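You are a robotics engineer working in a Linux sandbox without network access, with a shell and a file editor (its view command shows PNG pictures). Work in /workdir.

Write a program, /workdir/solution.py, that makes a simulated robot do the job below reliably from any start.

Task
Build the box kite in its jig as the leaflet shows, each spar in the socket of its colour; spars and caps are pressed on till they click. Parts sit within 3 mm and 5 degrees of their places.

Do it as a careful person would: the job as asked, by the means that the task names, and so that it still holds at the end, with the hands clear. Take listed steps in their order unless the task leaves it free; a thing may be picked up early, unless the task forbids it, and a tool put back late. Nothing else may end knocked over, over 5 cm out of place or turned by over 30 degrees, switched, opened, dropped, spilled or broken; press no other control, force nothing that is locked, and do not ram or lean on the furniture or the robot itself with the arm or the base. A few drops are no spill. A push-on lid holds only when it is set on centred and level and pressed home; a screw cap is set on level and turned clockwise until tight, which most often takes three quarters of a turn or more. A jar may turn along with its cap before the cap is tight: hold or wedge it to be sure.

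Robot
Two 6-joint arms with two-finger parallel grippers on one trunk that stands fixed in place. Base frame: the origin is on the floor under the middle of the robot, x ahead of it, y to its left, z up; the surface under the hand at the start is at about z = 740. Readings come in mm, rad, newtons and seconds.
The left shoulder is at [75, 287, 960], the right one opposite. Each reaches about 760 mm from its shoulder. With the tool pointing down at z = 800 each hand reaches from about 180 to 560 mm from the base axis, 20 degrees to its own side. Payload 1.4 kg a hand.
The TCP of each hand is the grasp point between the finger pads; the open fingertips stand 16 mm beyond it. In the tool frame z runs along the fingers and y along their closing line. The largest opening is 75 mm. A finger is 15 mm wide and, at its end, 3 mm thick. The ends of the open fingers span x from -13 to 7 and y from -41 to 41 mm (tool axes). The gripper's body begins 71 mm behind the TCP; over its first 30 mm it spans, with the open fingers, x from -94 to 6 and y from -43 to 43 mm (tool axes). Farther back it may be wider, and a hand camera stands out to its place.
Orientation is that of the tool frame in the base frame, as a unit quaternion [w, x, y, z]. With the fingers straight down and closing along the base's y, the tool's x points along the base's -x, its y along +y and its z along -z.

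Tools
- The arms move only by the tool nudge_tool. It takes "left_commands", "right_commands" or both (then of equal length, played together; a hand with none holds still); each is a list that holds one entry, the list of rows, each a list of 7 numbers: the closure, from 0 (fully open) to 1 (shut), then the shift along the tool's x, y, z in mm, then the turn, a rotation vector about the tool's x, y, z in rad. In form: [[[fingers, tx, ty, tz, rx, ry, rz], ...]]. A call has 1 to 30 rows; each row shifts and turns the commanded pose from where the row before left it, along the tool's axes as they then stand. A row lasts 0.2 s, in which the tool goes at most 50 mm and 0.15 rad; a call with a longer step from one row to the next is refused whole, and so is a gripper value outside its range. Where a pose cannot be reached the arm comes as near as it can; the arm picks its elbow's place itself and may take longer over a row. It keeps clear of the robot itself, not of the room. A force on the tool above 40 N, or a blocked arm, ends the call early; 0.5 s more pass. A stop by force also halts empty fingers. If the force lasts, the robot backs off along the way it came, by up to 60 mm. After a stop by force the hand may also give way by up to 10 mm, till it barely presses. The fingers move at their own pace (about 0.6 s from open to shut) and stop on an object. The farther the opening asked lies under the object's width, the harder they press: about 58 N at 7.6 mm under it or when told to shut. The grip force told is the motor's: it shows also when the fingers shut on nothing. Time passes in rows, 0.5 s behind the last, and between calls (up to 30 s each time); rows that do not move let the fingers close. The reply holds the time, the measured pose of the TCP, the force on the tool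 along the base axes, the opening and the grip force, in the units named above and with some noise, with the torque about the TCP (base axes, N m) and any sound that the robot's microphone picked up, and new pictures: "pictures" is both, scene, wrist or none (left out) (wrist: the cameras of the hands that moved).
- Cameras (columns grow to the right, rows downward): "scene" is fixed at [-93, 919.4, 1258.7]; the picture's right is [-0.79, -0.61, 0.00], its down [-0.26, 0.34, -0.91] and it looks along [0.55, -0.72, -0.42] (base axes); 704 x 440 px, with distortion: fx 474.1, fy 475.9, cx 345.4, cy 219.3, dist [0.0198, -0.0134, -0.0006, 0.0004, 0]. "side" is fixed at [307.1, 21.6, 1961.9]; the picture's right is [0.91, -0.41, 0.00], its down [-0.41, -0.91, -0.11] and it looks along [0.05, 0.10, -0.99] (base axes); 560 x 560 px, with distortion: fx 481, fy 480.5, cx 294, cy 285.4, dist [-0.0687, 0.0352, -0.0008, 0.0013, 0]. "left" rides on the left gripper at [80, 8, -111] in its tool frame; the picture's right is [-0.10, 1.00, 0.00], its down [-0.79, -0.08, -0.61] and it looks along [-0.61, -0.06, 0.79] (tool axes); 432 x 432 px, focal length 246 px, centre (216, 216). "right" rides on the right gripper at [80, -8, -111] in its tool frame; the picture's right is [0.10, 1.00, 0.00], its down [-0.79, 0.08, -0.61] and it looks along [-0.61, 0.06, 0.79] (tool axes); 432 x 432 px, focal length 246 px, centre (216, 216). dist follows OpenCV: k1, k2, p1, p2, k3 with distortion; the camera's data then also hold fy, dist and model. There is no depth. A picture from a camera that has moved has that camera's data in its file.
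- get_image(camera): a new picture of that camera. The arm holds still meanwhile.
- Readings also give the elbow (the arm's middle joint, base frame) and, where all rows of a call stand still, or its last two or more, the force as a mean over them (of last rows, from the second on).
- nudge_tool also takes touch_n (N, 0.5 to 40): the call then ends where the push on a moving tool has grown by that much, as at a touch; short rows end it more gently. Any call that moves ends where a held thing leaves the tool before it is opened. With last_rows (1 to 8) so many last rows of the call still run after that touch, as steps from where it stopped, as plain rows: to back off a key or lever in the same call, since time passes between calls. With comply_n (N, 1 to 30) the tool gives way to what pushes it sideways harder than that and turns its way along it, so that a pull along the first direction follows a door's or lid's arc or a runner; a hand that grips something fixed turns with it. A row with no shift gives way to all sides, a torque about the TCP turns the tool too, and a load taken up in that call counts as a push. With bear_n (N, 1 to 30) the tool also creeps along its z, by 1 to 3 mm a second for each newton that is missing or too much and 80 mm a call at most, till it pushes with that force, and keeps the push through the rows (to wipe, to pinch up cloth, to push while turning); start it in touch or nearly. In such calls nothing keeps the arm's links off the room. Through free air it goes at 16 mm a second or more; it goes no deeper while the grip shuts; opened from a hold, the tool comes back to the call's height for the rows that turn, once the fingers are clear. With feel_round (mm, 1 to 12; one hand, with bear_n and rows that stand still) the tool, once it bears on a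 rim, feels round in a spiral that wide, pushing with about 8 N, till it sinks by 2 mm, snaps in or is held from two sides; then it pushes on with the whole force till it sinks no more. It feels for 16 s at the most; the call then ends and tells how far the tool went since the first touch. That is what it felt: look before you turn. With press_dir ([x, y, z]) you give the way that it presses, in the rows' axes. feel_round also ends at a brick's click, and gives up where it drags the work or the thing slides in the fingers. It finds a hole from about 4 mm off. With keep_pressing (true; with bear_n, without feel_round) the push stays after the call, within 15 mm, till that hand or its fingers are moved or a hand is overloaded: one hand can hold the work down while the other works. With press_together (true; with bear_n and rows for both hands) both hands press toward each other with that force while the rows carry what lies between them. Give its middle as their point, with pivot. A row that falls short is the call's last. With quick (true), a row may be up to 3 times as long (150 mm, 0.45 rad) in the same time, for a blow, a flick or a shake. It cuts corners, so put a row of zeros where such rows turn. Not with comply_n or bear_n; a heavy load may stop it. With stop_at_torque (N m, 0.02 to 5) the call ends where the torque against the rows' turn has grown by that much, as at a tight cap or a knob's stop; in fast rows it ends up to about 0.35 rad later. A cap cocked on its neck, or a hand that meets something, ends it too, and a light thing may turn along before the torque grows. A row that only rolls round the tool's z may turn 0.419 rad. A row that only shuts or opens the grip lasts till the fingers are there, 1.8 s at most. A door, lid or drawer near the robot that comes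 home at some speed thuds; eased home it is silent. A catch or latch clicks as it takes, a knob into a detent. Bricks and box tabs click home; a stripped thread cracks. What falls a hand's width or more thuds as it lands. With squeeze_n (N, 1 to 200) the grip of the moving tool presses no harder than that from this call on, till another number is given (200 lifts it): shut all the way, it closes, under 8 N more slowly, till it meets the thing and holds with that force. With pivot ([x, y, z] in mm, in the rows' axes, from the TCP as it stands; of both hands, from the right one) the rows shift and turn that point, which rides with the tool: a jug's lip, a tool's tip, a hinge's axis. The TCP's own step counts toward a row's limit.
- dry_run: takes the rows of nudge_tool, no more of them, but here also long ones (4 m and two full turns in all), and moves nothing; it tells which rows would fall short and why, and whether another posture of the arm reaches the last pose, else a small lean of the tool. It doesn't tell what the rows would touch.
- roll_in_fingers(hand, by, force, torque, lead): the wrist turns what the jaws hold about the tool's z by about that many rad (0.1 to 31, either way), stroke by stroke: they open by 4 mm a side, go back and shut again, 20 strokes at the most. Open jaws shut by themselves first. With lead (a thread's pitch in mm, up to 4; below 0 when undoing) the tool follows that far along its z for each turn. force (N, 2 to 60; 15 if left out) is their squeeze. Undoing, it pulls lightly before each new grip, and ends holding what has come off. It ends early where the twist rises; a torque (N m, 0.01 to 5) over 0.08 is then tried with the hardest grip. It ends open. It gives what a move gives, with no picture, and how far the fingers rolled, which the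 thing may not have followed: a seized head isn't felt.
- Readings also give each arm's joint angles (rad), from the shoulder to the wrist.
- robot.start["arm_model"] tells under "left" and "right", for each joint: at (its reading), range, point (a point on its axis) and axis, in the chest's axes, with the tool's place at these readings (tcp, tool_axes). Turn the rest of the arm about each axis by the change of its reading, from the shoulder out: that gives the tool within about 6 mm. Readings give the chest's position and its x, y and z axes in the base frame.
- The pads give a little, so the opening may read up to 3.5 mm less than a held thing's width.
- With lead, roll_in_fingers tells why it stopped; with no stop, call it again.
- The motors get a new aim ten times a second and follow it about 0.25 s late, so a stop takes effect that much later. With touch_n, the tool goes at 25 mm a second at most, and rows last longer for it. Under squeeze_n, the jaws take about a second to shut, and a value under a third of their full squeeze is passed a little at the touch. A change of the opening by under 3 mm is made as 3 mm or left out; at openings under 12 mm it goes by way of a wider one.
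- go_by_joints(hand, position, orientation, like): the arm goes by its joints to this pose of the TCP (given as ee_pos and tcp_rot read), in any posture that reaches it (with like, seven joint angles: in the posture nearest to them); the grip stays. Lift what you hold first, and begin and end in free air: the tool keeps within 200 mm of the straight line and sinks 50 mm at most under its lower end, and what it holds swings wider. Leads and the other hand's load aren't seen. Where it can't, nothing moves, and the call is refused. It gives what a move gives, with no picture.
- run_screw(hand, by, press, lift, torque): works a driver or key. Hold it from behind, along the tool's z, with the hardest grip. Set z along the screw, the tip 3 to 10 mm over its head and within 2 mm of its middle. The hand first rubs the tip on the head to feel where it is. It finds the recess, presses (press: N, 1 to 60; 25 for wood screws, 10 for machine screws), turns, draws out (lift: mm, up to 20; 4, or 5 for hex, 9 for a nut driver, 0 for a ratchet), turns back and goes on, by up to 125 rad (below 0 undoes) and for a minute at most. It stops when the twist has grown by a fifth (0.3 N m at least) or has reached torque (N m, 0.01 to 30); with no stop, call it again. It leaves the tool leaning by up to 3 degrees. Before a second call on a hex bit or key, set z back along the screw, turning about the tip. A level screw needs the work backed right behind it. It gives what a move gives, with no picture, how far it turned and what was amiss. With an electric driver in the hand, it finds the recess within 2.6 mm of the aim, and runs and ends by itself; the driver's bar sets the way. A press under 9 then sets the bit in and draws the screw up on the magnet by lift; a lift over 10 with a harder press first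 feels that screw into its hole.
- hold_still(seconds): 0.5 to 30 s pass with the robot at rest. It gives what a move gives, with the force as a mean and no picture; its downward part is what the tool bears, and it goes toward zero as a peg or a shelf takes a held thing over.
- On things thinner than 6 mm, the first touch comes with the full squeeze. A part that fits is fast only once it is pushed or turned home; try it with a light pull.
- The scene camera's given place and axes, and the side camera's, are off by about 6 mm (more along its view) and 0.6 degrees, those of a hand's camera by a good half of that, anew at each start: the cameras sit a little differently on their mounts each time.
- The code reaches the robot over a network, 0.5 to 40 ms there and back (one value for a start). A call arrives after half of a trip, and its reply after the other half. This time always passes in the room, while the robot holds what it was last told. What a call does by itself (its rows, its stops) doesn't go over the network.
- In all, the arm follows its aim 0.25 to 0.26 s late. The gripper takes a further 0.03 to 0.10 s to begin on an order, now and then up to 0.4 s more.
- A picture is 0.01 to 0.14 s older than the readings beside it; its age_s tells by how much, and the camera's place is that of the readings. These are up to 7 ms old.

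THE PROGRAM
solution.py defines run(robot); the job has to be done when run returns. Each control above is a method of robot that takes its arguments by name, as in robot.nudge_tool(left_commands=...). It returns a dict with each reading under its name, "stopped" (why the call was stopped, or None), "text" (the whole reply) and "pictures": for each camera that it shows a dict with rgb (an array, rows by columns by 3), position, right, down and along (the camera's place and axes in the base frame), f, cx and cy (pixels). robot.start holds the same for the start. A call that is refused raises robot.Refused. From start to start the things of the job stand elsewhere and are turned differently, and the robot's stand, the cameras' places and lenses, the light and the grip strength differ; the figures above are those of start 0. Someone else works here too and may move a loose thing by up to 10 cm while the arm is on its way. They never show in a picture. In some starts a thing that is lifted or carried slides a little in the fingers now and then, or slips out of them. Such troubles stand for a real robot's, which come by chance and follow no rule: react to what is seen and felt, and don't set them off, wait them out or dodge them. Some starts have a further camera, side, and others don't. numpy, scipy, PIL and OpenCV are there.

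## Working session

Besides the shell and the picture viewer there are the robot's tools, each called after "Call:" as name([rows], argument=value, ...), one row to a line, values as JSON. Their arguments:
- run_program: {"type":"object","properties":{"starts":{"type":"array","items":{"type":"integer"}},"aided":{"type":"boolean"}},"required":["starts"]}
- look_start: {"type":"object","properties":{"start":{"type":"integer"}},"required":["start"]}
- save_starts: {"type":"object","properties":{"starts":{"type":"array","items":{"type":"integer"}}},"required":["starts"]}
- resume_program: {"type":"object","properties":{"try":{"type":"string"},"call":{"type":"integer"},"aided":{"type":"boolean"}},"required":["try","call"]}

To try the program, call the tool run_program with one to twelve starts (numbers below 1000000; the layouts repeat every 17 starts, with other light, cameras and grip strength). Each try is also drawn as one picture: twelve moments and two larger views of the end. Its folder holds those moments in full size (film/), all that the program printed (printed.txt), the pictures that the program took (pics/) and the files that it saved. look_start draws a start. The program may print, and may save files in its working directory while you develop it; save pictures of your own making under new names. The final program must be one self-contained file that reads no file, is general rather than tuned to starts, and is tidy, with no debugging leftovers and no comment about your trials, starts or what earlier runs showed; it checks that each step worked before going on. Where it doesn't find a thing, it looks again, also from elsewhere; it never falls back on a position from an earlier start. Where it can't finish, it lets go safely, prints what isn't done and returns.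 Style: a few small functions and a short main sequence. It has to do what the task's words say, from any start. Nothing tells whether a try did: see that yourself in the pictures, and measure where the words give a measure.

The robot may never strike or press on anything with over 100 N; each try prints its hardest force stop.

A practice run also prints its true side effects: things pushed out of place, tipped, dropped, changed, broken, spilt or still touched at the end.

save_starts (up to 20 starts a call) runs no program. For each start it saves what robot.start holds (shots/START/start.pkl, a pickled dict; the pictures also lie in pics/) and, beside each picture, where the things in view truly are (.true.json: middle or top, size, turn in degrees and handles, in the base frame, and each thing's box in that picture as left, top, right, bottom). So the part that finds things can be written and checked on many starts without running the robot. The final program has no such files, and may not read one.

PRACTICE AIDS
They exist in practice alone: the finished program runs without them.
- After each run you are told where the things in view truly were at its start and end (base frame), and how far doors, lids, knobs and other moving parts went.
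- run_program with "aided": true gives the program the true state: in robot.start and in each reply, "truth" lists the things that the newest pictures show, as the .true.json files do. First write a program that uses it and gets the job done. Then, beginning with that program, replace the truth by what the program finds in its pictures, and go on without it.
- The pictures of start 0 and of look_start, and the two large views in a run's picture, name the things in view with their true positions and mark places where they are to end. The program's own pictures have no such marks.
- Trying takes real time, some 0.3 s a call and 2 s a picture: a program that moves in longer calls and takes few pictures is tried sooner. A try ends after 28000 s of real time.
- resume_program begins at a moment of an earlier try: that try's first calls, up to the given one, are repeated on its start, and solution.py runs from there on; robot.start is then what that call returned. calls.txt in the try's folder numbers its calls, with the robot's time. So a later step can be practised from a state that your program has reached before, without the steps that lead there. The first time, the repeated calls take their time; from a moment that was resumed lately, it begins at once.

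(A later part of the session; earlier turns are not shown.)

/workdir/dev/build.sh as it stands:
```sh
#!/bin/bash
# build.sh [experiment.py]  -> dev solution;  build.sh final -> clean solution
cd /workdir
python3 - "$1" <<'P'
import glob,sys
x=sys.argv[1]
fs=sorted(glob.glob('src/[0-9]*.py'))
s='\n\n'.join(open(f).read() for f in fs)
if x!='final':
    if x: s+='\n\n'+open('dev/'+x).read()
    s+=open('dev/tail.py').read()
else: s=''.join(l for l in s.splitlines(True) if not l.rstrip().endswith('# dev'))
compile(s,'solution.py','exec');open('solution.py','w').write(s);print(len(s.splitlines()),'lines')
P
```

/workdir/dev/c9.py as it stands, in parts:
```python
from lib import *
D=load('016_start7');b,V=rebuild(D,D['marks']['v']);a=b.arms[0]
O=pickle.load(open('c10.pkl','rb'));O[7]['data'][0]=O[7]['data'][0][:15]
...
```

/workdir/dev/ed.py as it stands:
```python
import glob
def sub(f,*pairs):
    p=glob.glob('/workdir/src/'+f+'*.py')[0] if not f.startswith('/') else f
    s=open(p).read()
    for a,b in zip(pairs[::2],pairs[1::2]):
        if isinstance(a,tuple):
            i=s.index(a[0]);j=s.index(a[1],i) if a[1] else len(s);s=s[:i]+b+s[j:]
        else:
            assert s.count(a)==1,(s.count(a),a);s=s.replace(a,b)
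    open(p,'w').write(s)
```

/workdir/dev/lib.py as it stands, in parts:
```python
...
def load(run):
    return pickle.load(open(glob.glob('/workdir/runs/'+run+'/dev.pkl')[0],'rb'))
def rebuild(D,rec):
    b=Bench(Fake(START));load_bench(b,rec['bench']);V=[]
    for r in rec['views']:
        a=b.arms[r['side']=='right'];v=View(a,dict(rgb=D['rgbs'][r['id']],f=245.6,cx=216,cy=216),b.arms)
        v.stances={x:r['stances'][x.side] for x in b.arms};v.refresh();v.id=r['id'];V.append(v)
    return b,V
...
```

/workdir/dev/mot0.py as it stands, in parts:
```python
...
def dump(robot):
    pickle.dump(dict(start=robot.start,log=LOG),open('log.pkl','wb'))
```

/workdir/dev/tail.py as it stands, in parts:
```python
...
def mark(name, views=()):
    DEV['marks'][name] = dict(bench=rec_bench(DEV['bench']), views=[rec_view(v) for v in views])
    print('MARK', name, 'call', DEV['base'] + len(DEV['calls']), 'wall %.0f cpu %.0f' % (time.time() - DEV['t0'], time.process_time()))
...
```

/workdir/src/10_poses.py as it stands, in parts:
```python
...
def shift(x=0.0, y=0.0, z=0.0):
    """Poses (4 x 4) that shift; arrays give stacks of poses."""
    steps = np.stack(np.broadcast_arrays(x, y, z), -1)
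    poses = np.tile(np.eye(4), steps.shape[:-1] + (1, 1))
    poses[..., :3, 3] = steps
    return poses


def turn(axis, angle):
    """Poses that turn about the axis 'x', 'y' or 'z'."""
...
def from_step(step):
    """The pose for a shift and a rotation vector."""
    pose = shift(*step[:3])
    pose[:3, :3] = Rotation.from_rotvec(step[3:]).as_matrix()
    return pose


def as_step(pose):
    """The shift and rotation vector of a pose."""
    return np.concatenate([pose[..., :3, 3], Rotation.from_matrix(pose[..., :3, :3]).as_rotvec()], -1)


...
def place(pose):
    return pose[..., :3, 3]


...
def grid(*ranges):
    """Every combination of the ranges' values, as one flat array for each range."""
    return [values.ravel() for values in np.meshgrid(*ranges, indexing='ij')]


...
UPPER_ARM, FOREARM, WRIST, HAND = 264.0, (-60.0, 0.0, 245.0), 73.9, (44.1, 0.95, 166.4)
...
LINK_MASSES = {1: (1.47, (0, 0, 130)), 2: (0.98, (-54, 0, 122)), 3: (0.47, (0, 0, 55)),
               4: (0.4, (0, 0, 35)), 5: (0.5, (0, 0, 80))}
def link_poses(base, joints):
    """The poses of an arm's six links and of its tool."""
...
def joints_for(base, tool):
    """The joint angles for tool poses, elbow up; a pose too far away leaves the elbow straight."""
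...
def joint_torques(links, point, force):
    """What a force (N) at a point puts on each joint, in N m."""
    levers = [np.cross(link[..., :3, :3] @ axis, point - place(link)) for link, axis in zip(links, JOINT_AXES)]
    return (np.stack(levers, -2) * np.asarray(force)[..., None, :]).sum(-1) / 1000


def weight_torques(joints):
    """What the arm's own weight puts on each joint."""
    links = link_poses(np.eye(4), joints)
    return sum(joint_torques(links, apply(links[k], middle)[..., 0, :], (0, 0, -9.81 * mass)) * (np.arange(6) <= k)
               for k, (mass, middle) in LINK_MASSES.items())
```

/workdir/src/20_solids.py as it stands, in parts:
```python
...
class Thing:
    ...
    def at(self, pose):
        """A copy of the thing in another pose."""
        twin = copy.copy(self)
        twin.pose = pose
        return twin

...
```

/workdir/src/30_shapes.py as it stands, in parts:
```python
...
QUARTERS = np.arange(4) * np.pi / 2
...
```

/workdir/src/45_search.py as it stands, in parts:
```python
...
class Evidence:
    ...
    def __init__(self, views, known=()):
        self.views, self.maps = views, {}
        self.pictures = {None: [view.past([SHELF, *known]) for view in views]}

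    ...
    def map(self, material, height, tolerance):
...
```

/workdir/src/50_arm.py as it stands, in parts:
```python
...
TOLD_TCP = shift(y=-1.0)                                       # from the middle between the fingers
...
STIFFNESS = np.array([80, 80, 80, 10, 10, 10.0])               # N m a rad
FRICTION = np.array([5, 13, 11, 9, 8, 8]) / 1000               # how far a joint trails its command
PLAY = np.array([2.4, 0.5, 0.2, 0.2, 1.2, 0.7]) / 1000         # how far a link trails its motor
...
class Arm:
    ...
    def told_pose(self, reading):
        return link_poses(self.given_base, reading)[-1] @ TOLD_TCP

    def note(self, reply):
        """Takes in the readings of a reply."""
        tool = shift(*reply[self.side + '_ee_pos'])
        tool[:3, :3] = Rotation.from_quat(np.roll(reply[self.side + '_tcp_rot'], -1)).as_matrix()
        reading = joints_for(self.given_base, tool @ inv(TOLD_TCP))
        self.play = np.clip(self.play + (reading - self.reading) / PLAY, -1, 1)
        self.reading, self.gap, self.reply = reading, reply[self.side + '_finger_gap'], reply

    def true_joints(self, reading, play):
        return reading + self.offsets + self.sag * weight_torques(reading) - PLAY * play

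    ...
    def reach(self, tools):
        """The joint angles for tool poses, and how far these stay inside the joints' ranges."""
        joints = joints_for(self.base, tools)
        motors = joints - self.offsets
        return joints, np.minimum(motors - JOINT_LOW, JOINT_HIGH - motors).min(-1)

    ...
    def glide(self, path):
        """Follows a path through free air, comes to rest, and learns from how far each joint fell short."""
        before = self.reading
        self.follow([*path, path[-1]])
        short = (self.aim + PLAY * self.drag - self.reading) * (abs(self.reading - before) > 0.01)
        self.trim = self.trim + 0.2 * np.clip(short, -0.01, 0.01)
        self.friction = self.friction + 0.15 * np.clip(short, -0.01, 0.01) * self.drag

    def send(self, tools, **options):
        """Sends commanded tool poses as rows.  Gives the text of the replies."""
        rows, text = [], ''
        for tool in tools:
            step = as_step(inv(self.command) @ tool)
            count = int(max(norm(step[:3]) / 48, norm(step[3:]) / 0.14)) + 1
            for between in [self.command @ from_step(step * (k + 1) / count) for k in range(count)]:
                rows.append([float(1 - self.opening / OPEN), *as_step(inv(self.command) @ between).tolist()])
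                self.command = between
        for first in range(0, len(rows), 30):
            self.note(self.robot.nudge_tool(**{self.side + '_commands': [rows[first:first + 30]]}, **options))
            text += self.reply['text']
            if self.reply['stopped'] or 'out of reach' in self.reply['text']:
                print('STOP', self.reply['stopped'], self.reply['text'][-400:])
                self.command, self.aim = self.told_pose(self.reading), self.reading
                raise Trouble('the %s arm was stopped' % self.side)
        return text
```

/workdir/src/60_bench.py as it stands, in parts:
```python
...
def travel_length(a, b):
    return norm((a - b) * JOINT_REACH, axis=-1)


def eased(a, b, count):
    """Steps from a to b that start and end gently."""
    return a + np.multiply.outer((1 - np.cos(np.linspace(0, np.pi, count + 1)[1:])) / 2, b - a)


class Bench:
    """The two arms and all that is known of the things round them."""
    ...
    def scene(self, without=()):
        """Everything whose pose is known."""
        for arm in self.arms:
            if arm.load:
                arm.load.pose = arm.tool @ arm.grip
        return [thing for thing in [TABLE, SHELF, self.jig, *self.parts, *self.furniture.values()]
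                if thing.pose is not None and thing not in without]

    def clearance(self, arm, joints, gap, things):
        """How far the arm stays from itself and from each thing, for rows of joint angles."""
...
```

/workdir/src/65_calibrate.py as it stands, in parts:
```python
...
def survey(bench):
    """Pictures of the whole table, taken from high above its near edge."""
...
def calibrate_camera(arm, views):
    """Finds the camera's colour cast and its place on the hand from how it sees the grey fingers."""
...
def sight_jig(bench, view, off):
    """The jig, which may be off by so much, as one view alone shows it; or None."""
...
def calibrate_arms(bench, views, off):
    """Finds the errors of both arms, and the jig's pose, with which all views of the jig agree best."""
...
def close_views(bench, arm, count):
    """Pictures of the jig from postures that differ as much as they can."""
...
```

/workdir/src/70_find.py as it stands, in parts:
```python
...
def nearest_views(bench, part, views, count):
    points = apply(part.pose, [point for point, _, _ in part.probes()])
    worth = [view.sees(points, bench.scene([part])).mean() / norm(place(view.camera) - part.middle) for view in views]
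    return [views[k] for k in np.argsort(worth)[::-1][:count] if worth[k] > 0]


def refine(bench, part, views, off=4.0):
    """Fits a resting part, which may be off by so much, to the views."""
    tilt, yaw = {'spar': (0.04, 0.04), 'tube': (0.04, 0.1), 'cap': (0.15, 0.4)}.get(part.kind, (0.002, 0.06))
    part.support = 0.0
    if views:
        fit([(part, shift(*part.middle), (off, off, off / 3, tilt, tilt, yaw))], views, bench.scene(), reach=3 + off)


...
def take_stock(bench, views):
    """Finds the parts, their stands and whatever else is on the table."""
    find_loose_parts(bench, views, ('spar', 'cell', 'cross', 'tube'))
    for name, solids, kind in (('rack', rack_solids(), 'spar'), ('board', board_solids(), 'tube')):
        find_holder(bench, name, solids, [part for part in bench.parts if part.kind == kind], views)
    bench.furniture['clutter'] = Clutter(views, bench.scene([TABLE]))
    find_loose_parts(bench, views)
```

```bash
cd /workdir/dev; cat > c10.py <<'E'
from lib import *
out={}
for run,mk in [('015_start%d'%s,'cal2') for s in (0,4,7,13)]+[('014_start%d'%s,'cal2') for s in (0,2,4,9)]+[('016_start7','v')]:
    D=load(run);b,V=rebuild(D,D['marks'][mk])
    if run[2]=='4': b.parts=[]
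    if mk=='cal2': calibrate_arms(b,V,4)
    S=[s for s in (sight_jig(b,v,5 if v.stances[v.arm][0][2]<.8 else 3) for v in V) if s]
    st=int(run[9:]);o=out.setdefault(st,dict(jig=as_step(b.jig.pose),guess=[a.mount_guess for a in b.arms],data=[[],[]]))
    cmd={a.side:a.command for a in b.arms};L=[]
    for name,kw,r in D['calls'][::-1]:
        for a in b.arms:
            if a.side+'_commands' in kw:
                Q=[]
                for row in kw[a.side+'_commands'][0][::-1]: Q.append(joints_for(a.given_base,cmd[a.side]@inv(TOLD_TCP)));cmd[a.side]=cmd[a.side]@inv(from_step(np.array(row[1:])))
                L.append((a,Q[::-1],r,kw.get('pictures')))
    P=[]
    for a,Q,r,pic in L[::-1]:
        before=a.reading;p=a.play;a.note(r);end=a.reading;m=before;M=[]
        for q in Q: m=np.clip(m,q-a.trim-a.friction*1.3,q-a.trim+a.friction*1.3);M.append(m)
        M=np.array(M)+np.linspace(0,1,len(M)+1)[1:,None]*(end-m)
        for m in M: p=np.clip(p+(m-before)/.0027,-1,1);before=m
        a.play=p
        if pic: P.append((p,Q[-1]-end))
    for v,seen,w in S: p,lag=P[V.index(v)];o['data'][v.arm.side=='right'].append((v.stances[v.arm][0],p,seen,w,lag))
pickle.dump(out,open('c10.pkl','wb'))
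E
python3 c10.py >/dev/null; cat > c14.py <<'E'
from lib import *
O=pickle.load(open('c10.pkl','rb'));LINK_MASSES[5]=(.5,(15,0,80))
for st,o in O.items():
    data=[list(map(np.array,zip(*d))) for d in o['data']];W=[weight_torques(d[0]) for d in data]
    def f(v,show=False):
        J=from_step(o['jig']+v[:6]*(50,50,.01,.001,.001,.3));E=[v]
        for sg,g,own,(r,p,seen,w,lag),wt in zip((1,-1),o['guess'],v[7:].reshape(2,5,6),data,W):
            off=own[1]*(.008,.01,.01,.06,.03,.06);c=own[0,:3]*(4,3,3)+(245*off[3],0,0)
            base=shift(*c)@shift(60,300*sg,960+10*v[6])@from_step(own[0]*(0,0,0,.003,.015,0))
            tau=wt-STIFFNESS*FRICTION*p
            q=r+off+(np.array([.7,.7,.7,3,3,3])/1000+own[2]*(.0005,.0005,.0005,.002,.002,.002))*tau+(.002+.0015*own[4])*np.clip(tau/(.4,.2,.2,.2,.2,.2),-1,1)
            T=link_poses(base,q)[-1]@shift(y=-1)@g[0]@from_step(g[1]@own[3])@seen
            e=np.einsum('nij,nj->ni',w,as_step(inv(J)@T));E.append(e[r[:,2]>1.1].ravel())
            if show:
                for i in r[:,2].argsort():
                    if r[i,2]<1.1 or abs(e[i]).max()>3:
                        F=shift(*place(J))@turn('z',r[i,0]);print(st,sg,'c %.1f'%c[0],r[i],(as_step(inv(F)@T[i]@inv(J)@F)*[1,1,1,57,57,57]).round(1),p[i,[0,3,4]].round(1),(lag[i,0]*1000).round(1),tau[i,3:5])
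        return np.concatenate(E)
    s=least_squares(f,np.zeros(67),max_nfev=15);f(s.x,True);print(st,2*s.cost,len(s.fun)-67)
E
python3 c14.py
```

```text
0 1 c -13.9 [-0.61  0.48  0.97  1.44 -0.    0.  ] [ 0.3 -0.4 -0.6  0.1 -0.2  0. ] [-1.  1. -1.] -4.1 [0.21 0.08]
0 1 c -13.9 [-0.85  0.9   1.07  1.44  0.41 -1.63] [-0.2 -0.   0.8  0.2 -0.1  0. ] [-1. -1.  1.] -5.3 [-0.26 -0.35]
0 1 c -13.9 [-0.27  0.74  1.08  1.46 -0.14  1.79] [ 0.6  0.  -0.3  0.2 -0.2  0. ] [ 1.   1.  -0.9] 6.2 [-0.27  0.22]
0 -1 c -13.2 [ 1.27  1.03  0.62  1.36 -0.74 -1.39] [ 0.2  0.   0.2 -0.1  0.1  0. ] [ 0.9  1.  -0.3] 2.0 [0.08 0.33]
0 -1 c -13.2 [ 1.1   1.01  0.68  1.19 -0.63 -0.14] [ 0.3 -0.2 -0.2  0.1  0.2  0. ] [-1.  1.  1.] -5.5 [0.19 0.21]
0 -1 c -13.2 [ 0.84  0.97  0.73  1.2  -0.21 -1.3 ] [ 0.2 -0.3 -0.4 -0.   0.  -0.1] [-0.9  0.3  0.3] -5.8 [0.28 0.01]
0 -1 c -13.2 [0.73 0.57 0.77 1.43 0.04 0.47] [ 0.  -0.3 -0.3  0.   0.  -0. ] [-1. -1.  1.] -6.1 [ 0.55 -0.07]
0 -1 c -13.2 [ 0.81  0.59  0.77  1.42  0.05 -0.52] [-1.  -0.5  0.1 -0.   0.2 -0. ] [ 1. -1.  1.] 5.2 [ 0.53 -0.14]
0 -1 c -13.2 [0.73 0.56 0.78 1.43 0.05 0.47] [ 0.8 -0.2 -0.1  0.1 -0.1 -0.1] [-1.  1.  1.] -3.4 [ 0.36 -0.07]
0 -1 c -13.2 [ 0.8   0.5   0.89  1.44 -0.17 -0.59] [-0.5 -0.7  0.6 -0.2  0.3  0. ] [-1.   0.8 -1. ] -3.9 [0.32 0.13]
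0 -1 c -13.2 [ 0.8   0.49  0.91  1.42 -0.17 -0.59] [-0.3 -0.1  0.3 -0.1  0.1  0.1] [-1. -1. -1.] -4.4 [0.49 0.13]
0 -1 c -13.2 [0.6  0.49 0.95 1.43 0.   0.  ] [-0.1 -1.2  0.3  0.1  0.1 -0.1] [1.  0.5 1. ] 3.0 [ 0.27 -0.08]
0 -1 c -13.2 [ 0.96  0.44  1.04  1.43  0.11 -0.56] [-0.9  0.3  0.1 -0.1  0.1  0. ] [1.  0.4 1. ] 3.7 [ 0.23 -0.17]
0 98.23978490785666 240
4 1 c 9.1 [-0.31  1.03  0.64  1.46 -0.22  1.83] [ 2.1  0.8  0.5  0.2 -0.1  0. ] [ 1.  1. -1.] 3.3 [-0.05  0.27]
4 1 c 9.1 [-0.82  0.6   0.75  1.43 -0.05  0.52] [ 0.3 -0.2  0.   0.3  0.   0.1] [-1.  1. -1.] -3.2 [0.35 0.14]
4 1 c 9.1 [-1.1   1.13  0.82  1.44  0.91  1.22] [-0.8 -0.3  0.7 -0.1  0.3  0. ] [-1.  -0.5  1. ] -3.1 [-0.29 -0.44]
4 1 c 9.1 [-0.81  0.48  0.91  1.42  0.17  0.59] [-0.  -0.3 -0.6  0.2  0.1  0. ] [ 1.  -0.5  1. ] 2.1 [ 0.45 -0.13]
4 1 c 9.1 [-0.81  0.48  0.91  1.42  0.17  0.59] [ 0.5  0.  -0.1  0.3  0.   0. ] [ 1.  -1.   0.4] 2.4 [ 0.49 -0.08]
4 1 c 9.1 [-0.71  0.51  0.96  1.47 -0.01 -0.3 ] [ 0.1 -0.2 -0.1  0.2 -0.1 -0. ] [ 1.  1. -1.] 5.8 [0.14 0.06]
4 1 c 9.1 [-0.61  0.47  0.97  1.43 -0.    0.  ] [ 0.4 -0.2 -0.1  0.1 -0.2  0. ] [-1.   0.7 -1. ] -2.9 [0.25 0.08]
4 1 c 9.1 [-0.06  0.64  0.97  1.42 -0.57 -0.07] [ 0.2  0.8  0.5  0.  -0.1 -0. ] [-1.  1. -1.] -5.9 [-0.    0.36]
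4 1 c 9.1 [-0.97  0.44  1.04  1.43 -0.11  0.56] [-0.3 -0.2 -0.3  0.1  0.2  0.1] [-1.   0.9 -1. ] -7.6 [0.2  0.17]
4 1 c 9.1 [-0.    0.43  1.04  1.42 -0.    0.  ] [-0.6  0.2  0.8  0.   0.  -0. ] [-0.9 -1.   1. ] -7.5 [ 0.38 -0.08]
4 -1 c -8.3 [ 1.15  1.02  0.63  1.34 -0.76 -1.38] [ 1.   0.4 -0.1  0.1  0.   0. ] [1.  0.9 1. ] 4.4 [0.1  0.23]
4 -1 c -8.3 [0.56 0.69 0.75 1.43 0.24 1.94] [ 0.5  0.1  0.9 -0.3 -0.5 -0. ] [-1. -1.  1.] -4.1 [ 0.51 -0.14]
4 -1 c -8.3 [ 1.1   0.95  0.76  1.25 -0.77 -0.13] [ 0.8 -0.  -0.2  0.2 -0.1  0.1] [ 1.  -1.  -0.9] 6.3 [0.25 0.43]
4 -1 c -8.3 [ 0.81  0.6   0.76  1.43  0.05 -0.5 ] [ 0.6  0.2 -0.4  0.1  0.1  0.1] [ 1. -1.  1.] 6.1 [ 0.53 -0.14]
4 -1 c -8.3 [0.73 0.57 0.77 1.44 0.04 0.47] [ 0.3 -0.4  0.2 -0.2  0.   0.1] [-1.  1.  1.] -3.6 [ 0.36 -0.07]
4 -1 c -8.3 [0.73 0.57 0.77 1.44 0.04 0.47] [ 0.4  0.5  0.2 -0.   0.   0.1] [-1.  1.  1.] -6.1 [ 0.36 -0.07]
4 -1 c -8.3 [ 0.8   0.49  0.9   1.43 -0.17 -0.59] [ 1.  -0.3 -0.3  0.1  0.   0.1] [-1.   0.1 -1. ] -0.9 [0.4  0.13]
4 -1 c -8.3 [ 1.22  0.89  0.92  1.35 -0.8  -1.85] [ 0.7  0.8 -0.1  0.1  0.  -0. ] [ 1.  1. -1.] 0.9 [-0.09  0.41]
4 -1 c -8.3 [ 0.81  0.48  0.92  1.42 -0.17 -0.59] [ 0.8 -0.7 -0.1  0.   0.   0.1] [-0.9 -1.  -1. ] -6.1 [0.49 0.13]
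4 -1 c -8.3 [0.6  0.48 0.96 1.44 0.01 0.  ] [-0.9 -0.1  2.5 -0.  -0.   0. ] [1. 1. 1.] 5.5 [ 0.21 -0.08]
4 -1 c -8.3 [ 0.96  0.44  1.03  1.43  0.11 -0.55] [ 1.3  0.3 -0.5  0.1  0.   0.1] [0.9 1.  1. ] 6.8 [ 0.18 -0.17]
4 154.87200399686088 234
7 1 c 9.4 [-0.33  0.94  0.6   1.39  0.14  1.83] [ 5.   3.5  1.5  0.1 -0.3  0.5] [-0.5 -0.3  0.5] -0.7 [ 0.36 -0.05]
7 1 c 9.4 [-0.33  0.95  0.6   1.4   0.14  1.83] [ 5.   3.4  1.2  0.1 -0.3  0.4] [-0.4  1.   0.6] -3.0 [ 0.21 -0.05]
7 1 c 9.4 [-0.33  0.94  0.6   1.38  0.11  1.82] [ 4.5  4.9  1.7  0.3 -0.2  0.4] [-0.8  0.9 -1. ] 0.3 [0.24 0.09]
7 1 c 9.4 [-0.33  0.94  0.6   1.38  0.13  1.83] [ 4.5  3.4  1.8  0.1 -0.2  0.4] [-0.1 -0.6  1. ] -1.8 [ 0.38 -0.08]
7 1 c 9.4 [-0.33  0.94  0.61  1.4   0.14  1.83] [ 4.7  3.5  1.7  0.2 -0.3  0.4] [-0.5  1.   1. ] -0.8 [ 0.22 -0.08]
7 1 c 9.4 [-0.33  0.93  0.61  1.38  0.13  1.83] [ 4.3  4.9  0.7  0.3 -0.2  0.6] [-1.  -0.8 -1. ] 0.8 [0.4  0.08]
7 1 c 9.4 [-0.32  0.95  0.61  1.45  0.12  1.83] [ 5.   4.3  1.4  0.2 -0.3  0.4] [ 1.   0.9 -1. ] 5.7 [0.12 0.09]
7 1 c 9.4 [-0.33  0.95  0.62  1.39  0.14  1.83] [ 4.8  3.5  1.4  0.2 -0.4  0.3] [-0.9  0.2  1. ] -2.1 [ 0.26 -0.08]
7 1 c 9.4 [-0.33  0.93  0.62  1.38  0.12  1.82] [ 4.2  5.1  0.8  0.2 -0.2  0.5] [-1.  -1.  -0.2] 0.8 [0.41 0.03]
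7 1 c 9.4 [-0.33  0.93  0.62  1.38  0.14  1.83] [ 4.5  3.3  1.4  0.1 -0.3  0.5] [-0.8  0.7  0.7] 0.0 [ 0.25 -0.06]
7 1 c 9.4 [-0.33  0.93  0.63  1.38  0.13  1.83] [ 4.   3.   0.9  0.1 -0.2  0.3] [-0.9 -0.8  0.4] -1.5 [ 0.38 -0.03]
7 1 c 9.4 [-0.32  0.94  0.63  1.38  0.13  1.82] [ 4.6  4.   1.2  0.3 -0.4  0.3] [-1.  1.  1.] -4.9 [ 0.21 -0.08]
7 1 c 9.4 [-0.32  0.95  0.63  1.38  0.14  1.83] [ 4.   2.8  1.8  0.2 -0.4  0.2] [ 1. -1.  1.] 6.7 [ 0.37 -0.08]
7 1 c 9.4 [-0.33  0.92  0.64  1.38  0.14  1.83] [ 3.3  3.4  0.9  0.2 -0.2  0.4] [-1. -1.  1.] 0.6 [ 0.39 -0.08]
7 1 c 9.4 [-0.37  1.    0.66  1.3  -0.04  0.92] [ 3.4  2.9  0.5  0.  -0.1  0.4] [-1.   0.5 -1. ] -3.5 [0.17 0.16]
7 1 c 9.4 [-0.87  1.14  0.68  1.4   0.96  0.38] [ 0.5 -0.3  0.5  0.   0.2 -0. ] [-1.  1.  1.] -3.1 [-0.26 -0.5 ]
7 1 c 9.4 [-0.28  0.92  0.69  1.35  0.05  1.65] [ 2.3  1.   0.2  0.3 -0.1  0.1] [ 1.  -0.7 -1. ] 3.6 [0.33 0.13]
7 1 c 9.4 [-0.06  1.04  0.74  1.42 -0.69 -1.91] [1.  0.6 0.3 0.1 0.2 0.1] [ 1. -1. -1.] 5.7 [0.03 0.36]
7 1 c 9.4 [-0.26  0.89  0.75  1.32 -0.02  1.48] [ 1.5  0.3  0.1  0.4 -0.2 -0. ] [ 0.9 -1.  -1. ] 9.7 [0.34 0.16]
7 1 c 9.4 [-0.66  1.03  0.76  1.43  0.23 -0.94] [-0.8 -0.1  0.1  0.2  0.1  0. ] [ 1.   0.8 -1. ] 5.3 [-0.23 -0.1 ]
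7 1 c 9.4 [-0.66  1.01  0.77  1.42  0.23 -0.94] [-1.2 -0.1 -0.6  0.1  0.1 -0. ] [-1.  1.  1.] -5.0 [-0.23 -0.26]
7 1 c 9.4 [-0.22  0.86  0.82  1.28 -0.1   1.3 ] [ 0.7  0.  -0.1  0.2 -0.2 -0. ] [ 1.  -0.8 -1. ] 6.3 [0.32 0.2 ]
7 1 c 9.4 [-0.18  0.83  0.88  1.24 -0.17  1.13] [ 0.7  0.  -0.5  0.1 -0.2  0. ] [ 1. -1. -1.] 5.7 [0.33 0.23]
7 1 c 9.4 [-0.8   0.5   0.89  1.42  0.17  0.59] [-0.1  0.1 -0.5 -0.1 -0.  -0. ] [ 1. -1.  1.] -0.8 [ 0.5  -0.13]
7 1 c 9.4 [-0.15  0.81  0.92  1.22 -0.25  0.95] [ 0.4  0.  -0.6  0.  -0.2 -0. ] [ 1. -1. -1.] 4.5 [0.3  0.26]
7 1 c 9.4 [-0.67  0.55  0.98  1.43  0.16  0.08] [-0.3 -0.3  0.3 -0.1 -0.  -0. ] [-0.9  0.7  1. ] -3.0 [ 0.12 -0.16]
7 1 c 9.4 [-0.11  0.78  0.99  1.18 -0.32  0.78] [ 0.6  0.2 -0.6  0.  -0.1 -0. ] [ 1. -1. -1.] 3.6 [0.3  0.29]
7 1 c 9.4 [-0.08  0.75  1.06  1.14 -0.39  0.61] [ 0.2 -0.2 -0.1  0.1  0.   0. ] [ 1. -1. -1.] 4.9 [0.29 0.32]
7 1 c 9.4 [-0.02 -0.06  2.34  0.26 -0.26  1.08] [-0.1 -0.9  0.2  0.   0.  -0.1] [ 1. -1.  1.] 5.0 [0.86 0.08]
7 -1 c -18.7 [ 0.67  1.06  0.57  1.18 -0.04 -1.32] [ 0.7  2.1  0.5  0.1 -0.2  0. ] [-1.  1.  1.] -4.4 [ 0.36 -0.13]
7 -1 c -18.7 [0.74 1.08 0.6  1.24 0.18 1.89] [ 1.5 -0.3  0.1 -0.1 -0.4 -0. ] [ 1. -1.  1.] 3.0 [ 0.42 -0.1 ]
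7 -1 c -18.7 [0.73 0.56 0.78 1.44 0.05 0.47] [-0.1 -2.2  0.8  0.   0.1 -0.2] [-1.  1.  1.] -2.1 [ 0.36 -0.07]
7 -1 c -18.7 [ 0.81  0.49  0.9   1.42 -0.17 -0.59] [ 0.3 -1.6 -0.4  0.1  0.2 -0.1] [-0.9 -1.  -0.9] -5.3 [0.5  0.12]
7 -1 c -18.7 [ 0.96  0.44  1.04  1.43  0.11 -0.55] [ 0.6  2.  -1.2  0.2  0.2  0.2] [ 1.  -0.3  1. ] 6.6 [ 0.29 -0.17]
7 125.84270044265115 246
13 1 c 10.5 [-0.31  0.98  0.73  1.41 -0.23  1.89] [ 4.   2.8  0.6  0.1 -0.2  0.3] [-1.  1. -1.] -2.3 [-0.04  0.27]
13 1 c 10.5 [-0.86  1.03  0.77  1.42  0.28 -0.58] [-0.7 -0.2 -0.7  0.3  0.1  0. ] [ 1.  1. -1.] 4.9 [-0.26 -0.1 ]
13 1 c 10.5 [-0.81  0.5   0.89  1.43  0.17  0.59] [ 0.8  0.3 -1.3  0.1  0.1 -0. ] [ 0.9 -0.   1. ] 4.5 [ 0.41 -0.13]
13 1 c 10.5 [-0.97  0.45  1.03  1.43 -0.11  0.55] [ 1.1 -0.  -1.2 -0.   0.1  0. ] [-1.   0.2 -1. ] -5.3 [0.25 0.17]
13 -1 c 17.6 [ 1.25  1.14  0.52  1.42 -0.76 -0.19] [ 0.4 -0.1 -1.5  0.1  0.2  0.1] [ 1. -1. -1.] 7.0 [0.1  0.44]
13 -1 c 17.6 [0.73 0.56 0.78 1.42 0.05 0.47] [ 1.2 -0.4 -1.6 -0.  -0.6  0. ] [-1. -1.  1.] -5.7 [ 0.56 -0.07]
13 -1 c 17.6 [ 0.81  0.49  0.91  1.43 -0.18 -0.59] [-0.4  0.3 -0.3 -0.1 -0.3 -0. ] [-0.9 -0.7 -1. ] -8.8 [0.46 0.13]
13 -1 c 17.6 [ 0.96  0.44  1.04  1.43  0.11 -0.55] [ 0.6  1.  -0.2 -0.2 -0.4  0. ] [1.  0.8 1. ] 2.9 [ 0.19 -0.17]
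13 -1 c 17.6 [ 1.28  0.8   1.09  1.2  -0.79 -1.95] [ 0.4  0.9 -0.6  0.2  0.1 -0.1] [ 0.9  0.8 -1. ] 5.7 [0.02 0.4 ]
13 52.32791250049506 120
2 1 c 5.7 [-0.82  0.59  0.78  1.43 -0.05  0.51] [ 0.1 -0.3 -0.5 -0.  -0.2  0. ] [-1.  -0.1 -1. ] -4.0 [0.44 0.14]
2 1 c 5.7 [-0.81  0.49  0.9   1.44  0.17  0.59] [-0.1  0.2 -0.2  0.1 -0.1  0. ] [0.8 1.  1. ] 5.9 [ 0.3  -0.13]
2 1 c 5.7 [-0.6   0.48  0.97  1.43 -0.   -0.  ] [ 0.4  0.5 -0.2  0.2 -0.1 -0. ] [-1.   0.2 -1. ] -6.5 [0.29 0.08]
2 -1 c -17.0 [ 0.81  0.59  0.76  1.43  0.05 -0.51] [ 0.8 -0.3  0.7 -0.1 -0.   0. ] [ 1.  -0.8  1. ] 2.3 [ 0.51 -0.14]
2 -1 c -17.0 [ 1.15  1.06  0.77  1.22 -0.79  0.05] [ 0.7 -0.6 -0.4  0.1 -0.1 -0. ] [-1.  1.  1.] -7.6 [-0.04  0.3 ]
2 -1 c -17.0 [0.73 0.56 0.78 1.44 0.04 0.47] [ 1.5 -0.   0.3  0.  -0.2  0. ] [-1.   0.7  1. ] -6.9 [ 0.39 -0.07]
2 -1 c -17.0 [ 0.99  0.85  0.84  1.46 -0.41 -1.86] [ 0.7 -0.6 -0.1  0.1 -0.1 -0. ] [-1.  1.  1.] -4.2 [-0.08  0.07]
2 -1 c -17.0 [ 0.81  0.49  0.89  1.43 -0.17 -0.59] [ 1.2 -1.1  0.2 -0.2 -0.2 -0. ] [-1. -1. -1.] -5.3 [0.5  0.13]
2 -1 c -17.0 [ 0.6   0.48  0.96  1.44 -0.   -0.  ] [ 0.4 -0.6  0.6  0.2 -0.1 -0.1] [1. 1. 1.] 2.6 [ 0.21 -0.08]
2 51.889547981024464 108
9 1 c 4.4 [-0.82  0.59  0.77  1.43 -0.05  0.51] [ 0.2 -0.8 -0.7 -0.1 -0.3 -0. ] [-1.  0. -1.] -5.8 [0.43 0.14]
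9 1 c 4.4 [-0.81  0.49  0.89  1.44  0.17  0.59] [-0.1 -0.  -0.6  0.1 -0.3  0. ] [1. 1. 1.] 3.4 [ 0.3  -0.13]
9 1 c 4.4 [-1.02  0.96  0.9   1.37  0.31 -0.54] [-0.9  0.1 -0.5  0.2 -0.1  0. ] [-0.8 -0.7 -1. ] -3.0 [-0.13 -0.12]
9 1 c 4.4 [-0.6   0.48  0.97  1.43 -0.    0.  ] [ 0.4 -0.7 -0.5 -0.1 -0.2  0.1] [-1.  1. -1.] -6.0 [0.22 0.08]
9 -1 c -1.6 [0.73 0.56 0.78 1.43 0.05 0.47] [ 0.1  0.4 -0.6 -0.2 -0.4 -0.1] [-1.   0.3  1. ] -1.2 [ 0.44 -0.07]
9 -1 c -1.6 [ 0.81  0.59  0.78  1.41  0.05 -0.51] [-0.1  0.4 -0.3 -0.3 -0.  -0. ] [ 1. -1.  1.] 4.2 [ 0.53 -0.14]
9 -1 c -1.6 [ 0.81  0.48  0.91  1.43 -0.17 -0.59] [-0.4 -0.4  0.1 -0.3  0.   0. ] [-0.6  0.9 -1. ] -4.8 [0.32 0.13]
9 -1 c -1.6 [0.6  0.47 0.97 1.43 0.   0.  ] [ 0.2  0.2  0.1  0.1 -0.1 -0.1] [1. 1. 1.] 6.7 [ 0.21 -0.08]
9 -1 c -1.6 [ 0.77  0.57  1.01  1.48 -0.12 -1.83] [ 0.2 -0.6 -0.9 -0.3 -0.2 -0. ] [-0.7  1.  -1. ] -1.8 [0.06 0.07]
9 -1 c -1.6 [ 1.19  0.79  1.05  1.3  -0.8  -0.33] [ 0.6  0.2 -0.1  0.1 -0.1  0.1] [ 1. -1. -1.] 5.0 [0.03 0.44]
9 40.887608311772276 102
```

```bash
cd /workdir/dev; cat > c14.py <<'E'
from lib import *
O=pickle.load(open('c10.pkl','rb'))
def go(cx,c3,t0,show=False):
  LINK_MASSES[5]=(.5,(cx,0,80));LINK_MASSES[3]=(.47,(c3,0,55));tot=[];X=[]
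  for st,o in O.items():
    data=[list(map(np.array,zip(*d))) for d in o['data']];W=[weight_torques(d[0]) for d in data]
    def f(v):
        J=from_step(o['jig']+v[:6]*(50,50,.01,.001,.001,.3));E=[v]
        for sg,g,own,(r,p,seen,w,lag),wt in zip((1,-1),o['guess'],v[7:].reshape(2,5,6),data,W):
            off=own[1]*(.008,.01,.01,.06,.03,.06);c=own[0,:3]*(4,3,3)+(245*off[3],0,0)
            base=shift(*c)@shift(60,300*sg,960+10*v[6])@from_step(own[0]*(0,0,0,.003,.015,0))
            tau=wt-STIFFNESS*FRICTION*p
            q=r+off+(np.array([.7,.7,.7,3,3,3])/1000+own[2]*(.0005,.0005,.0005,.002,.002,.002))*tau+(.002+.0015*own[4])*np.clip(tau/np.r_[.4,[t0]*5],-1,1)
            T=link_poses(base,q)[-1]@shift(y=-1)@g[0]@from_step(g[1]@own[3])@seen
            e=np.einsum('nij,nj->ni',w,as_step(inv(J)@T));E.append(e[r[:,2]>.74].ravel())
        return np.concatenate(E)
    x=np.zeros(67)
    for k in range(2): r=f(x);A=np.array([(f(x+1e-3*e)-r)/1e-3 for e in np.eye(67)]).T;x-=np.linalg.lstsq(A,r,rcond=None)[0]
    tot.append((f(x)**2).sum());X+=list(x[7:].reshape(2,5,6))
  print(cx,c3,t0,round(sum(tot)),np.round(tot))
  if show: print(np.mean(X,0),np.std(X,0),sep='\n')
for a in ((0,0,.2),(30,0,.2),(15,-20,.2),(15,20,.2),(15,0,.08),(15,0,.4)): go(*a)
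go(15,0,.2,1)
E
OMP_NUM_THREADS=1 python3 c14.py
```

```text
0 0 0.2 841 [149. 220. 238.  91.  79.  64.]
30 0 0.2 911 [159. 237. 251.  88.  95.  81.]
15 -20 0.2 807 [134. 213. 233.  83.  79.  64.]
15 20 0.2 878 [157. 232. 241.  86.  87.  74.]
15 0 0.08 866 [159. 223. 236. 104.  86.  58.]
15 0 0.4 998 [174. 256. 258. 105.  98. 107.]
15 0 0.2 831 [142. 221. 237.  84.  82.  66.]
[[ 0.    0.   -0.01 -0.14 -0.95  0.  ]
 [-0.01  0.08  0.27 -0.08  0.16 -0.17]
 [ 0.07  0.01 -0.55  0.1   0.19 -0.08]
 [ 0.02  0.58 -0.2  -0.05 -0.1   0.01]
 [ 0.52  0.01  0.04 -0.19  0.53 -0.31]]
[[0.26 0.65 0.55 0.63 0.26 0.  ]
 [0.46 0.34 0.59 0.82 0.78 0.68]
 [0.02 0.36 0.43 0.54 0.57 0.07]
 [0.51 0.62 0.75 0.5  0.62 0.4 ]
 [0.16 0.05 0.09 0.46 0.41 0.27]]
```

```bash
cd /workdir/dev; python3 - <<'E'
from ed import sub
sub('10',"(44.1, 0.95, 166.4)","(44.1, 0.0, 166.4)","3: (0.47, (0, 0, 55))","3: (0.47, (-15, 0, 55))","(0.5, (0, 0, 80))","(0.5, (10, 0, 80))")
sub('50',("TOLD_TCP = ","OPEN = "),"",("PLAY = ","\n\nclass Arm"),'''PLAY = np.array([2.8, 2, 2, 1.7, 2.8, 1.5]) / 1000             # how far a link is free on either side of its motor
TAKE_UP = np.array([0.4, 0.2, 0.2, 0.2, 0.2, 0.2])             # N m that take up that play
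SAG = np.array([0.7, 0.95, 0.6, 3, 3, 3]) / 1000               # rad a N m
''',"[-1] @ TOLD_TCP","[-1]","tool @ inv(TOLD_TCP))","tool)",
('        return reading + self.offsets','    @property\n    def joints'),'''        """The links' angles.  `play` tells, from -1 to 1, which way each motor has last turned."""
        torques = weight_torques(reading) - STIFFNESS * FRICTION * play
        return reading + self.offsets + self.sag * torques + PLAY * np.clip(torques / TAKE_UP, -1, 1)

''',
('        commands = []\n','        return self.send('),'''        drags = []
        for joints in path:
            self.drag, self.aim = np.clip(self.drag + (joints - self.aim) / 0.001, -1, 1), joints
            drags.append(self.drag)
        motors = 2 * path - self.offsets - self.true_joints(path - self.offsets, np.array(drags))
        push = joint_torques(links, place(links[-1]), forces) * (1 / STIFFNESS + self.sag)
        commands = motors + push + self.trim + self.friction * drags
''',"(self.aim + PLAY * self.drag - self.reading)","(self.aim - self.joints)","self.told_pose(self.reading), self.reading","self.told_pose(self.reading), self.joints",
"self.reply['text'][-400:])","self.reply['text'][-400:])  # dev")
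sub('60',"        arm.glide(np.vstack([eased(a, b, int(travel_length(a, b) / 30) + 3) for a, b in zip(stops, stops[1:])]))","""        for a, b in zip(stops, stops[1:]):
            arm.glide(eased(a, b, int(travel_length(a, b) / 30) + 3))""","good, robot = room > 0.05, ","good, robot = (room > 0.05) & (joints[:, 2] > BENT), ",
"MARGIN = 18.0 ","BENT = 0.8                                                     # with a straighter elbow the readings are less true\nMARGIN = 18.0 ")
sub('65',("            arm.base = shift(z=10","            arm.mount = arm.mount_guess"),'''            arm.offsets = own[0] * (0.008, 0.01, 0.01, 0.06, 0.03, 0.06)
            arm.base = (shift((WRIST + HAND[2]) * arm.offsets[3], 0, 10 * values[6]) @ arm.given_base
                        @ from_step(own[1] * (4, 3, 3, 0.003, 0.015, 0)))
            arm.sag = SAG * (1 + 0.5 * own[2])
''')
E
cat > ../src/75_planning.py <<'E'
# ---------------------------------------------------------------- choosing how to hold a part

OPENINGS = {'spar': 30.0, 'cell': 24.0, 'tube': 34.0, 'cross': 30.0, 'cap': 32.0}
LIFTS = {'spar': 62.0, 'cell': 30.0, 'tube': 30.0, 'cross': 30.0, 'cap': 25.0}
HOVER, STAND_OFF = 25.0, 45.0
# the point on the part (x, y, z), the hand's heading and lean there, how far that point lies beyond the TCP
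GRIPS = {
    'spar': (0, 0, (246, 220, 190, 150), 0, np.radians(range(20, 111, 10)), 4),
    'cell': (65, (-25, 0, 25), 58, (-np.pi / 2, np.pi / 2), np.radians(range(-20, 61, 10)), 4),
    'tube': (0, 0, 50, 0, np.radians(range(0, 111, 10)), 7),
    'cross': ((30, 45), 0, 8, (0, np.pi), np.radians(range(-20, 46, 5)), 9),
    'cap': (0, 0, 11, 0, np.radians(range(0, 131, 10)), 9)}


def grips(part):
    """The tool's poses, in the part's frame, with which the part can be held."""
    x, y, z, heading, lean, depth = grid(*GRIPS[part.kind])
    return (turn('z', np.pi / 4 * (part.kind == 'cross')) @ shift(x, y, z) @ turn('z', heading)
            @ turn('y', np.pi - lean) @ shift(z=-depth))


def symmetries(part):
    """The turns that leave a part as it is."""
    return turn('z', QUARTERS if part.kind in ('cell', 'cross') else np.radians(range(0, 360, 10)))


def awkwardness(bench, arm, stages, gap, things):
    """How near each of many moves comes to joint limits and things; infinite if it can't be made.

    The stages are arrays of tool poses, one for each stage of the moves.
    """
    joints, room = arm.reach(np.array(stages))
    costs = (np.clip(1 - room / 0.25, 0, 1)**2 + 3 * np.maximum(BENT - joints[..., 2], 0)).max(0)
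    costs[room.min(0) < 0.02] = np.inf
    for stage in joints:
        left = np.isfinite(costs)
        if left.any():
            gaps = bench.clearance(arm, stage[left], gap, things)
            costs[left] += np.where(gaps.min(0) > -0.5, (np.clip(1 - gaps / 15, 0, 1)**2).sum(0), np.inf)
    return costs


def pick_costs(bench, arm, part, tools):
    stages = [tools, tools @ shift(z=-STAND_OFF / 2), tools @ shift(z=-STAND_OFF)]
    return (awkwardness(bench, arm, stages, OPENINGS[part.kind], bench.scene())
            + awkwardness(bench, arm, [shift(z=LIFTS[part.kind]) @ tools], OPENINGS[part.kind], bench.scene([part])))


def place_costs(bench, arm, part, poses, holds):
    """The cost of setting a part down in each of the poses, which differ by its symmetries, held in each way."""
    tools = poses[:, None] @ holds
    stages = [tools, tools @ shift(z=-STAND_OFF)]
    things = bench.scene([part])
    return (awkwardness(bench, arm, stages, OPENINGS[part.kind], things + [part.at(poses[0])])
            + awkwardness(bench, arm, [shift(z=HOVER + 20) @ tools], OPENINGS[part.kind], things))
E
cat > x2.py <<'E'
def run(robot):
    b=Bench(robot)
    views=survey(b)
    for a in b.arms: calibrate_camera(a,views)
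    calibrate_arms(b,views,10); calibrate_arms(b,views,5)
    take_stock(b,views)
    for a in b.arms[::-1]: views+=close_views(b,a,8)
    calibrate_arms(b,views,6);calibrate_arms(b,views,3)
    for p in b.parts:
        if p.pose is not None: refine(b,p,nearest_views(b,p,views,8))
    take_stock(b,views[:20])
    print([None if p.pose is None else round(float(p.support),2) for p in b.parts])
    mark('cal2',views)
E
sed -i 's/^    print(scout.name.*# dev$//' ../src/70_find.py; ./build.sh x2.py
```

```text
1100 lines
```

Call:
run_program(starts=[0,7], aided=true)

```text
start 0: the program ran to its end; ended at 241 s after 82 calls; force stops 0; side effects: none; picture: runs/017_start0/film.png
truly, at the start (base frame, mm): spacer tube middle [444.0, -102.0, 778.0], turned -95.0 degrees; spacer tube middle [441.0, -145.0, 778.0], turned -95.0 degrees; spacer tube middle [437.0, -189.0, 778.0], turned -95.0 degrees; spacer tube middle [434.0, -233.0, 778.0], turned -95.0 degrees; red sail cell middle [329.0, 305.0, 777.0], turned -99.0 degrees; yellow sail cell middle [519.0, 346.0, 777.0], turned -92.0 degrees; head cross middle [321.0, 513.0, 748.0], turned 114.0 degrees; red long spar middle [572.0, -100.0, 876.0], turned -66.0 degrees; end cap middle [261.0, 37.0, 748.0], turned 165.0 degrees; yellow long spar middle [608.0, -181.0, 876.0], turned -66.0 degrees; end cap middle [298.0, 88.0, 748.0], turned 56.0 degrees; green long spar middle [554.0, -60.0, 876.0], turned -66.0 degrees; end cap middle [366.0, -19.0, 749.0], turned 63.0 degrees; blue long spar middle [590.0, -140.0, 876.0], turned -66.0 degrees; end cap middle [258.0, 141.0, 749.0], turned 45.0 degrees; red rung middle [326.0, -448.0, 782.0], turned -90.0 degrees
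truly, at the end (base frame, mm): spacer tube middle [444.0, -102.0, 778.0], turned -95.0 degrees; spacer tube middle [441.0, -145.0, 778.0], turned -95.0 degrees; spacer tube middle [437.0, -189.0, 778.0], turned -95.0 degrees; spacer tube middle [434.0, -233.0, 778.0], turned -95.0 degrees; red sail cell middle [329.0, 305.0, 777.0], turned -99.0 degrees; yellow sail cell middle [519.0, 346.0, 777.0], turned -92.0 degrees; head cross middle [321.0, 513.0, 748.0], turned 114.0 degrees; red long spar middle [572.0, -100.0, 876.0], turned -66.0 degrees; end cap middle [261.0, 37.0, 748.0], turned 165.0 degrees; yellow long spar middle [608.0, -181.0, 876.0], turned -66.0 degrees; end cap middle [298.0, 88.0, 748.0], turned 56.0 degrees; green long spar middle [554.0, -60.0, 876.0], turned -66.0 degrees; end cap middle [366.0, -19.0, 749.0], turned 63.0 degrees; blue long spar middle [590.0, -140.0, 876.0], turned -66.0 degrees; end cap middle [258.0, 141.0, 749.0], turned 45.0 degrees; foot cross middle [420.0, 115.0, 759.0], turned -90.0 degrees
cal [4, 5] 20 rms 0.55 2.1 [418.45 114.2  770.    -0.     0.    -0.  ] [array([ 0.02, -0.21, -0.05, -2.95, -0.31,  0.99]), array([ 0.04, -0.19, -0.37, -2.43, -0.24, -1.46])]
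cal [4, 5] 20 rms 0.51 2.3 [418.55 114.29 770.    -0.     0.    -0.  ] [array([ 0.03, -0.23, -0.03, -2.96, -0.31,  0.98]), array([ 0.03, -0.16, -0.33, -2.48, -0.22, -1.43])]
cal [11, 13] 36 rms 0.59 2.2 [418.08 115.17 770.     0.     0.     0.  ] [array([ 0.15, -0.24,  0.24, -3.19, -0.29,  1.01]), array([-0.14,  0.07,  0.15, -3.04, -0.07, -1.27])]
cal [11, 13] 36 rms 0.58 2.2 [418.08 115.19 770.     0.     0.     0.  ] [array([ 0.16, -0.24,  0.25, -3.19, -0.29,  1.01]), array([-0.14,  0.08,  0.15, -3.05, -0.07, -1.27])]
[0.88, 0.85, 0.84, 0.89, 0.69, 0.87, 0.8, 0.95, 0.92, 0.91, 0.9, 0.91, 0.77, 0.9, 0.82]
MARK cal2 call 82 wall 147 cpu 42
MARK end call 82 wall 147 cpu 42

start 7: the program ran to its end; ended at 246 s after 83 calls; force stops 0; side effects: none; picture: runs/017_start7/film.png
truly, at the start (base frame, mm): spacer tube middle [476.0, -40.0, 778.0], turned -91.0 degrees; spacer tube middle [475.0, -84.0, 778.0], turned -91.0 degrees; spacer tube middle [475.0, -128.0, 778.0], turned -91.0 degrees; spacer tube middle [474.0, -172.0, 778.0], turned -91.0 degrees; red sail cell middle [417.0, 293.0, 777.0], turned -74.0 degrees; yellow sail cell middle [640.0, 375.0, 777.0], turned -33.0 degrees; head cross middle [406.0, 495.0, 748.0], turned -94.0 degrees; red long spar middle [578.0, -120.0, 876.0], turned -82.0 degrees; end cap middle [340.0, 41.0, 749.0], turned 108.0 degrees; yellow long spar middle [591.0, -207.0, 876.0], turned -82.0 degrees; end cap middle [732.0, -13.0, 748.0], turned -148.0 degrees; green long spar middle [572.0, -76.0, 876.0], turned -82.0 degrees; end cap middle [391.0, 80.0, 749.0], turned 104.0 degrees; blue long spar middle [585.0, -164.0, 876.0], turned -82.0 degrees; end cap middle [351.0, -247.0, 749.0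], turned -73.0 degrees; red rung middle [426.0, -448.0, 782.0], turned -90.0 degrees
truly, at the end (base frame, mm): spacer tube middle [476.0, -40.0, 778.0], turned -91.0 degrees; spacer tube middle [475.0, -84.0, 778.0], turned -91.0 degrees; spacer tube middle [475.0, -128.0, 778.0], turned -91.0 degrees; spacer tube middle [474.0, -172.0, 778.0], turned -91.0 degrees; red sail cell middle [417.0, 293.0, 777.0], turned -74.0 degrees; yellow sail cell middle [640.0, 375.0, 777.0], turned -33.0 degrees; head cross middle [406.0, 495.0, 748.0], turned -94.0 degrees; red long spar middle [578.0, -120.0, 876.0], turned -82.0 degrees; end cap middle [340.0, 41.0, 749.0], turned 108.0 degrees; yellow long spar middle [591.0, -207.0, 876.0], turned -82.0 degrees; end cap middle [732.0, -13.0, 748.0], turned -148.0 degrees; green long spar middle [572.0, -76.0, 876.0], turned -82.0 degrees; end cap middle [391.0, 80.0, 749.0], turned 104.0 degrees; blue long spar middle [585.0, -164.0, 876.0], turned -82.0 degrees; end cap middle [351.0, -247.0, 749.0], turned -73.0 degrees; foot cross middle [520.0, 115.0, 759.0], turned -90.0 degrees
cal [6, 5] 20 rms 0.58 2.8 [519.03 113.92 770.     0.     0.    -0.  ] [array([ 0.06, -0.37,  0.  ,  2.29, -0.7 , -3.57]), array([ 0.21,  0.1 , -1.03, -2.95, -1.35,  0.71])]
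cal [6, 5] 20 rms 0.44 1.5 [518.91 114.11 770.     0.     0.    -0.  ] [array([ 0.06, -0.34,  0.03,  2.24, -0.71, -3.58]), array([ 0.21,  0.18, -0.79, -3.22, -1.34,  0.7 ])]
cal [14, 13] 36 rms 0.93 5.9 [517.89 112.96 770.     0.     0.    -0.  ] [array([ 0.13, -0.33,  0.55,  1.79, -0.79, -3.68]), array([ 0.16,  0.21, -0.18, -3.9 , -1.61,  0.62])]
cal [14, 13] 36 rms 0.91 5.8 [517.88 112.96 770.     0.     0.    -0.  ] [array([ 0.13, -0.33,  0.55,  1.79, -0.79, -3.68]), array([ 0.16,  0.21, -0.17, -3.9 , -1.61,  0.62])]
[0.81, 0.76, 0.85, 0.83, 0.81, 0.85, 0.85, 0.96, 0.82, 0.76, 0.88, 0.88, 0.96, 0.96, 0.86]
MARK cal2 call 83 wall 146 cpu 46
MARK end call 83 wall 146 cpu 46
```

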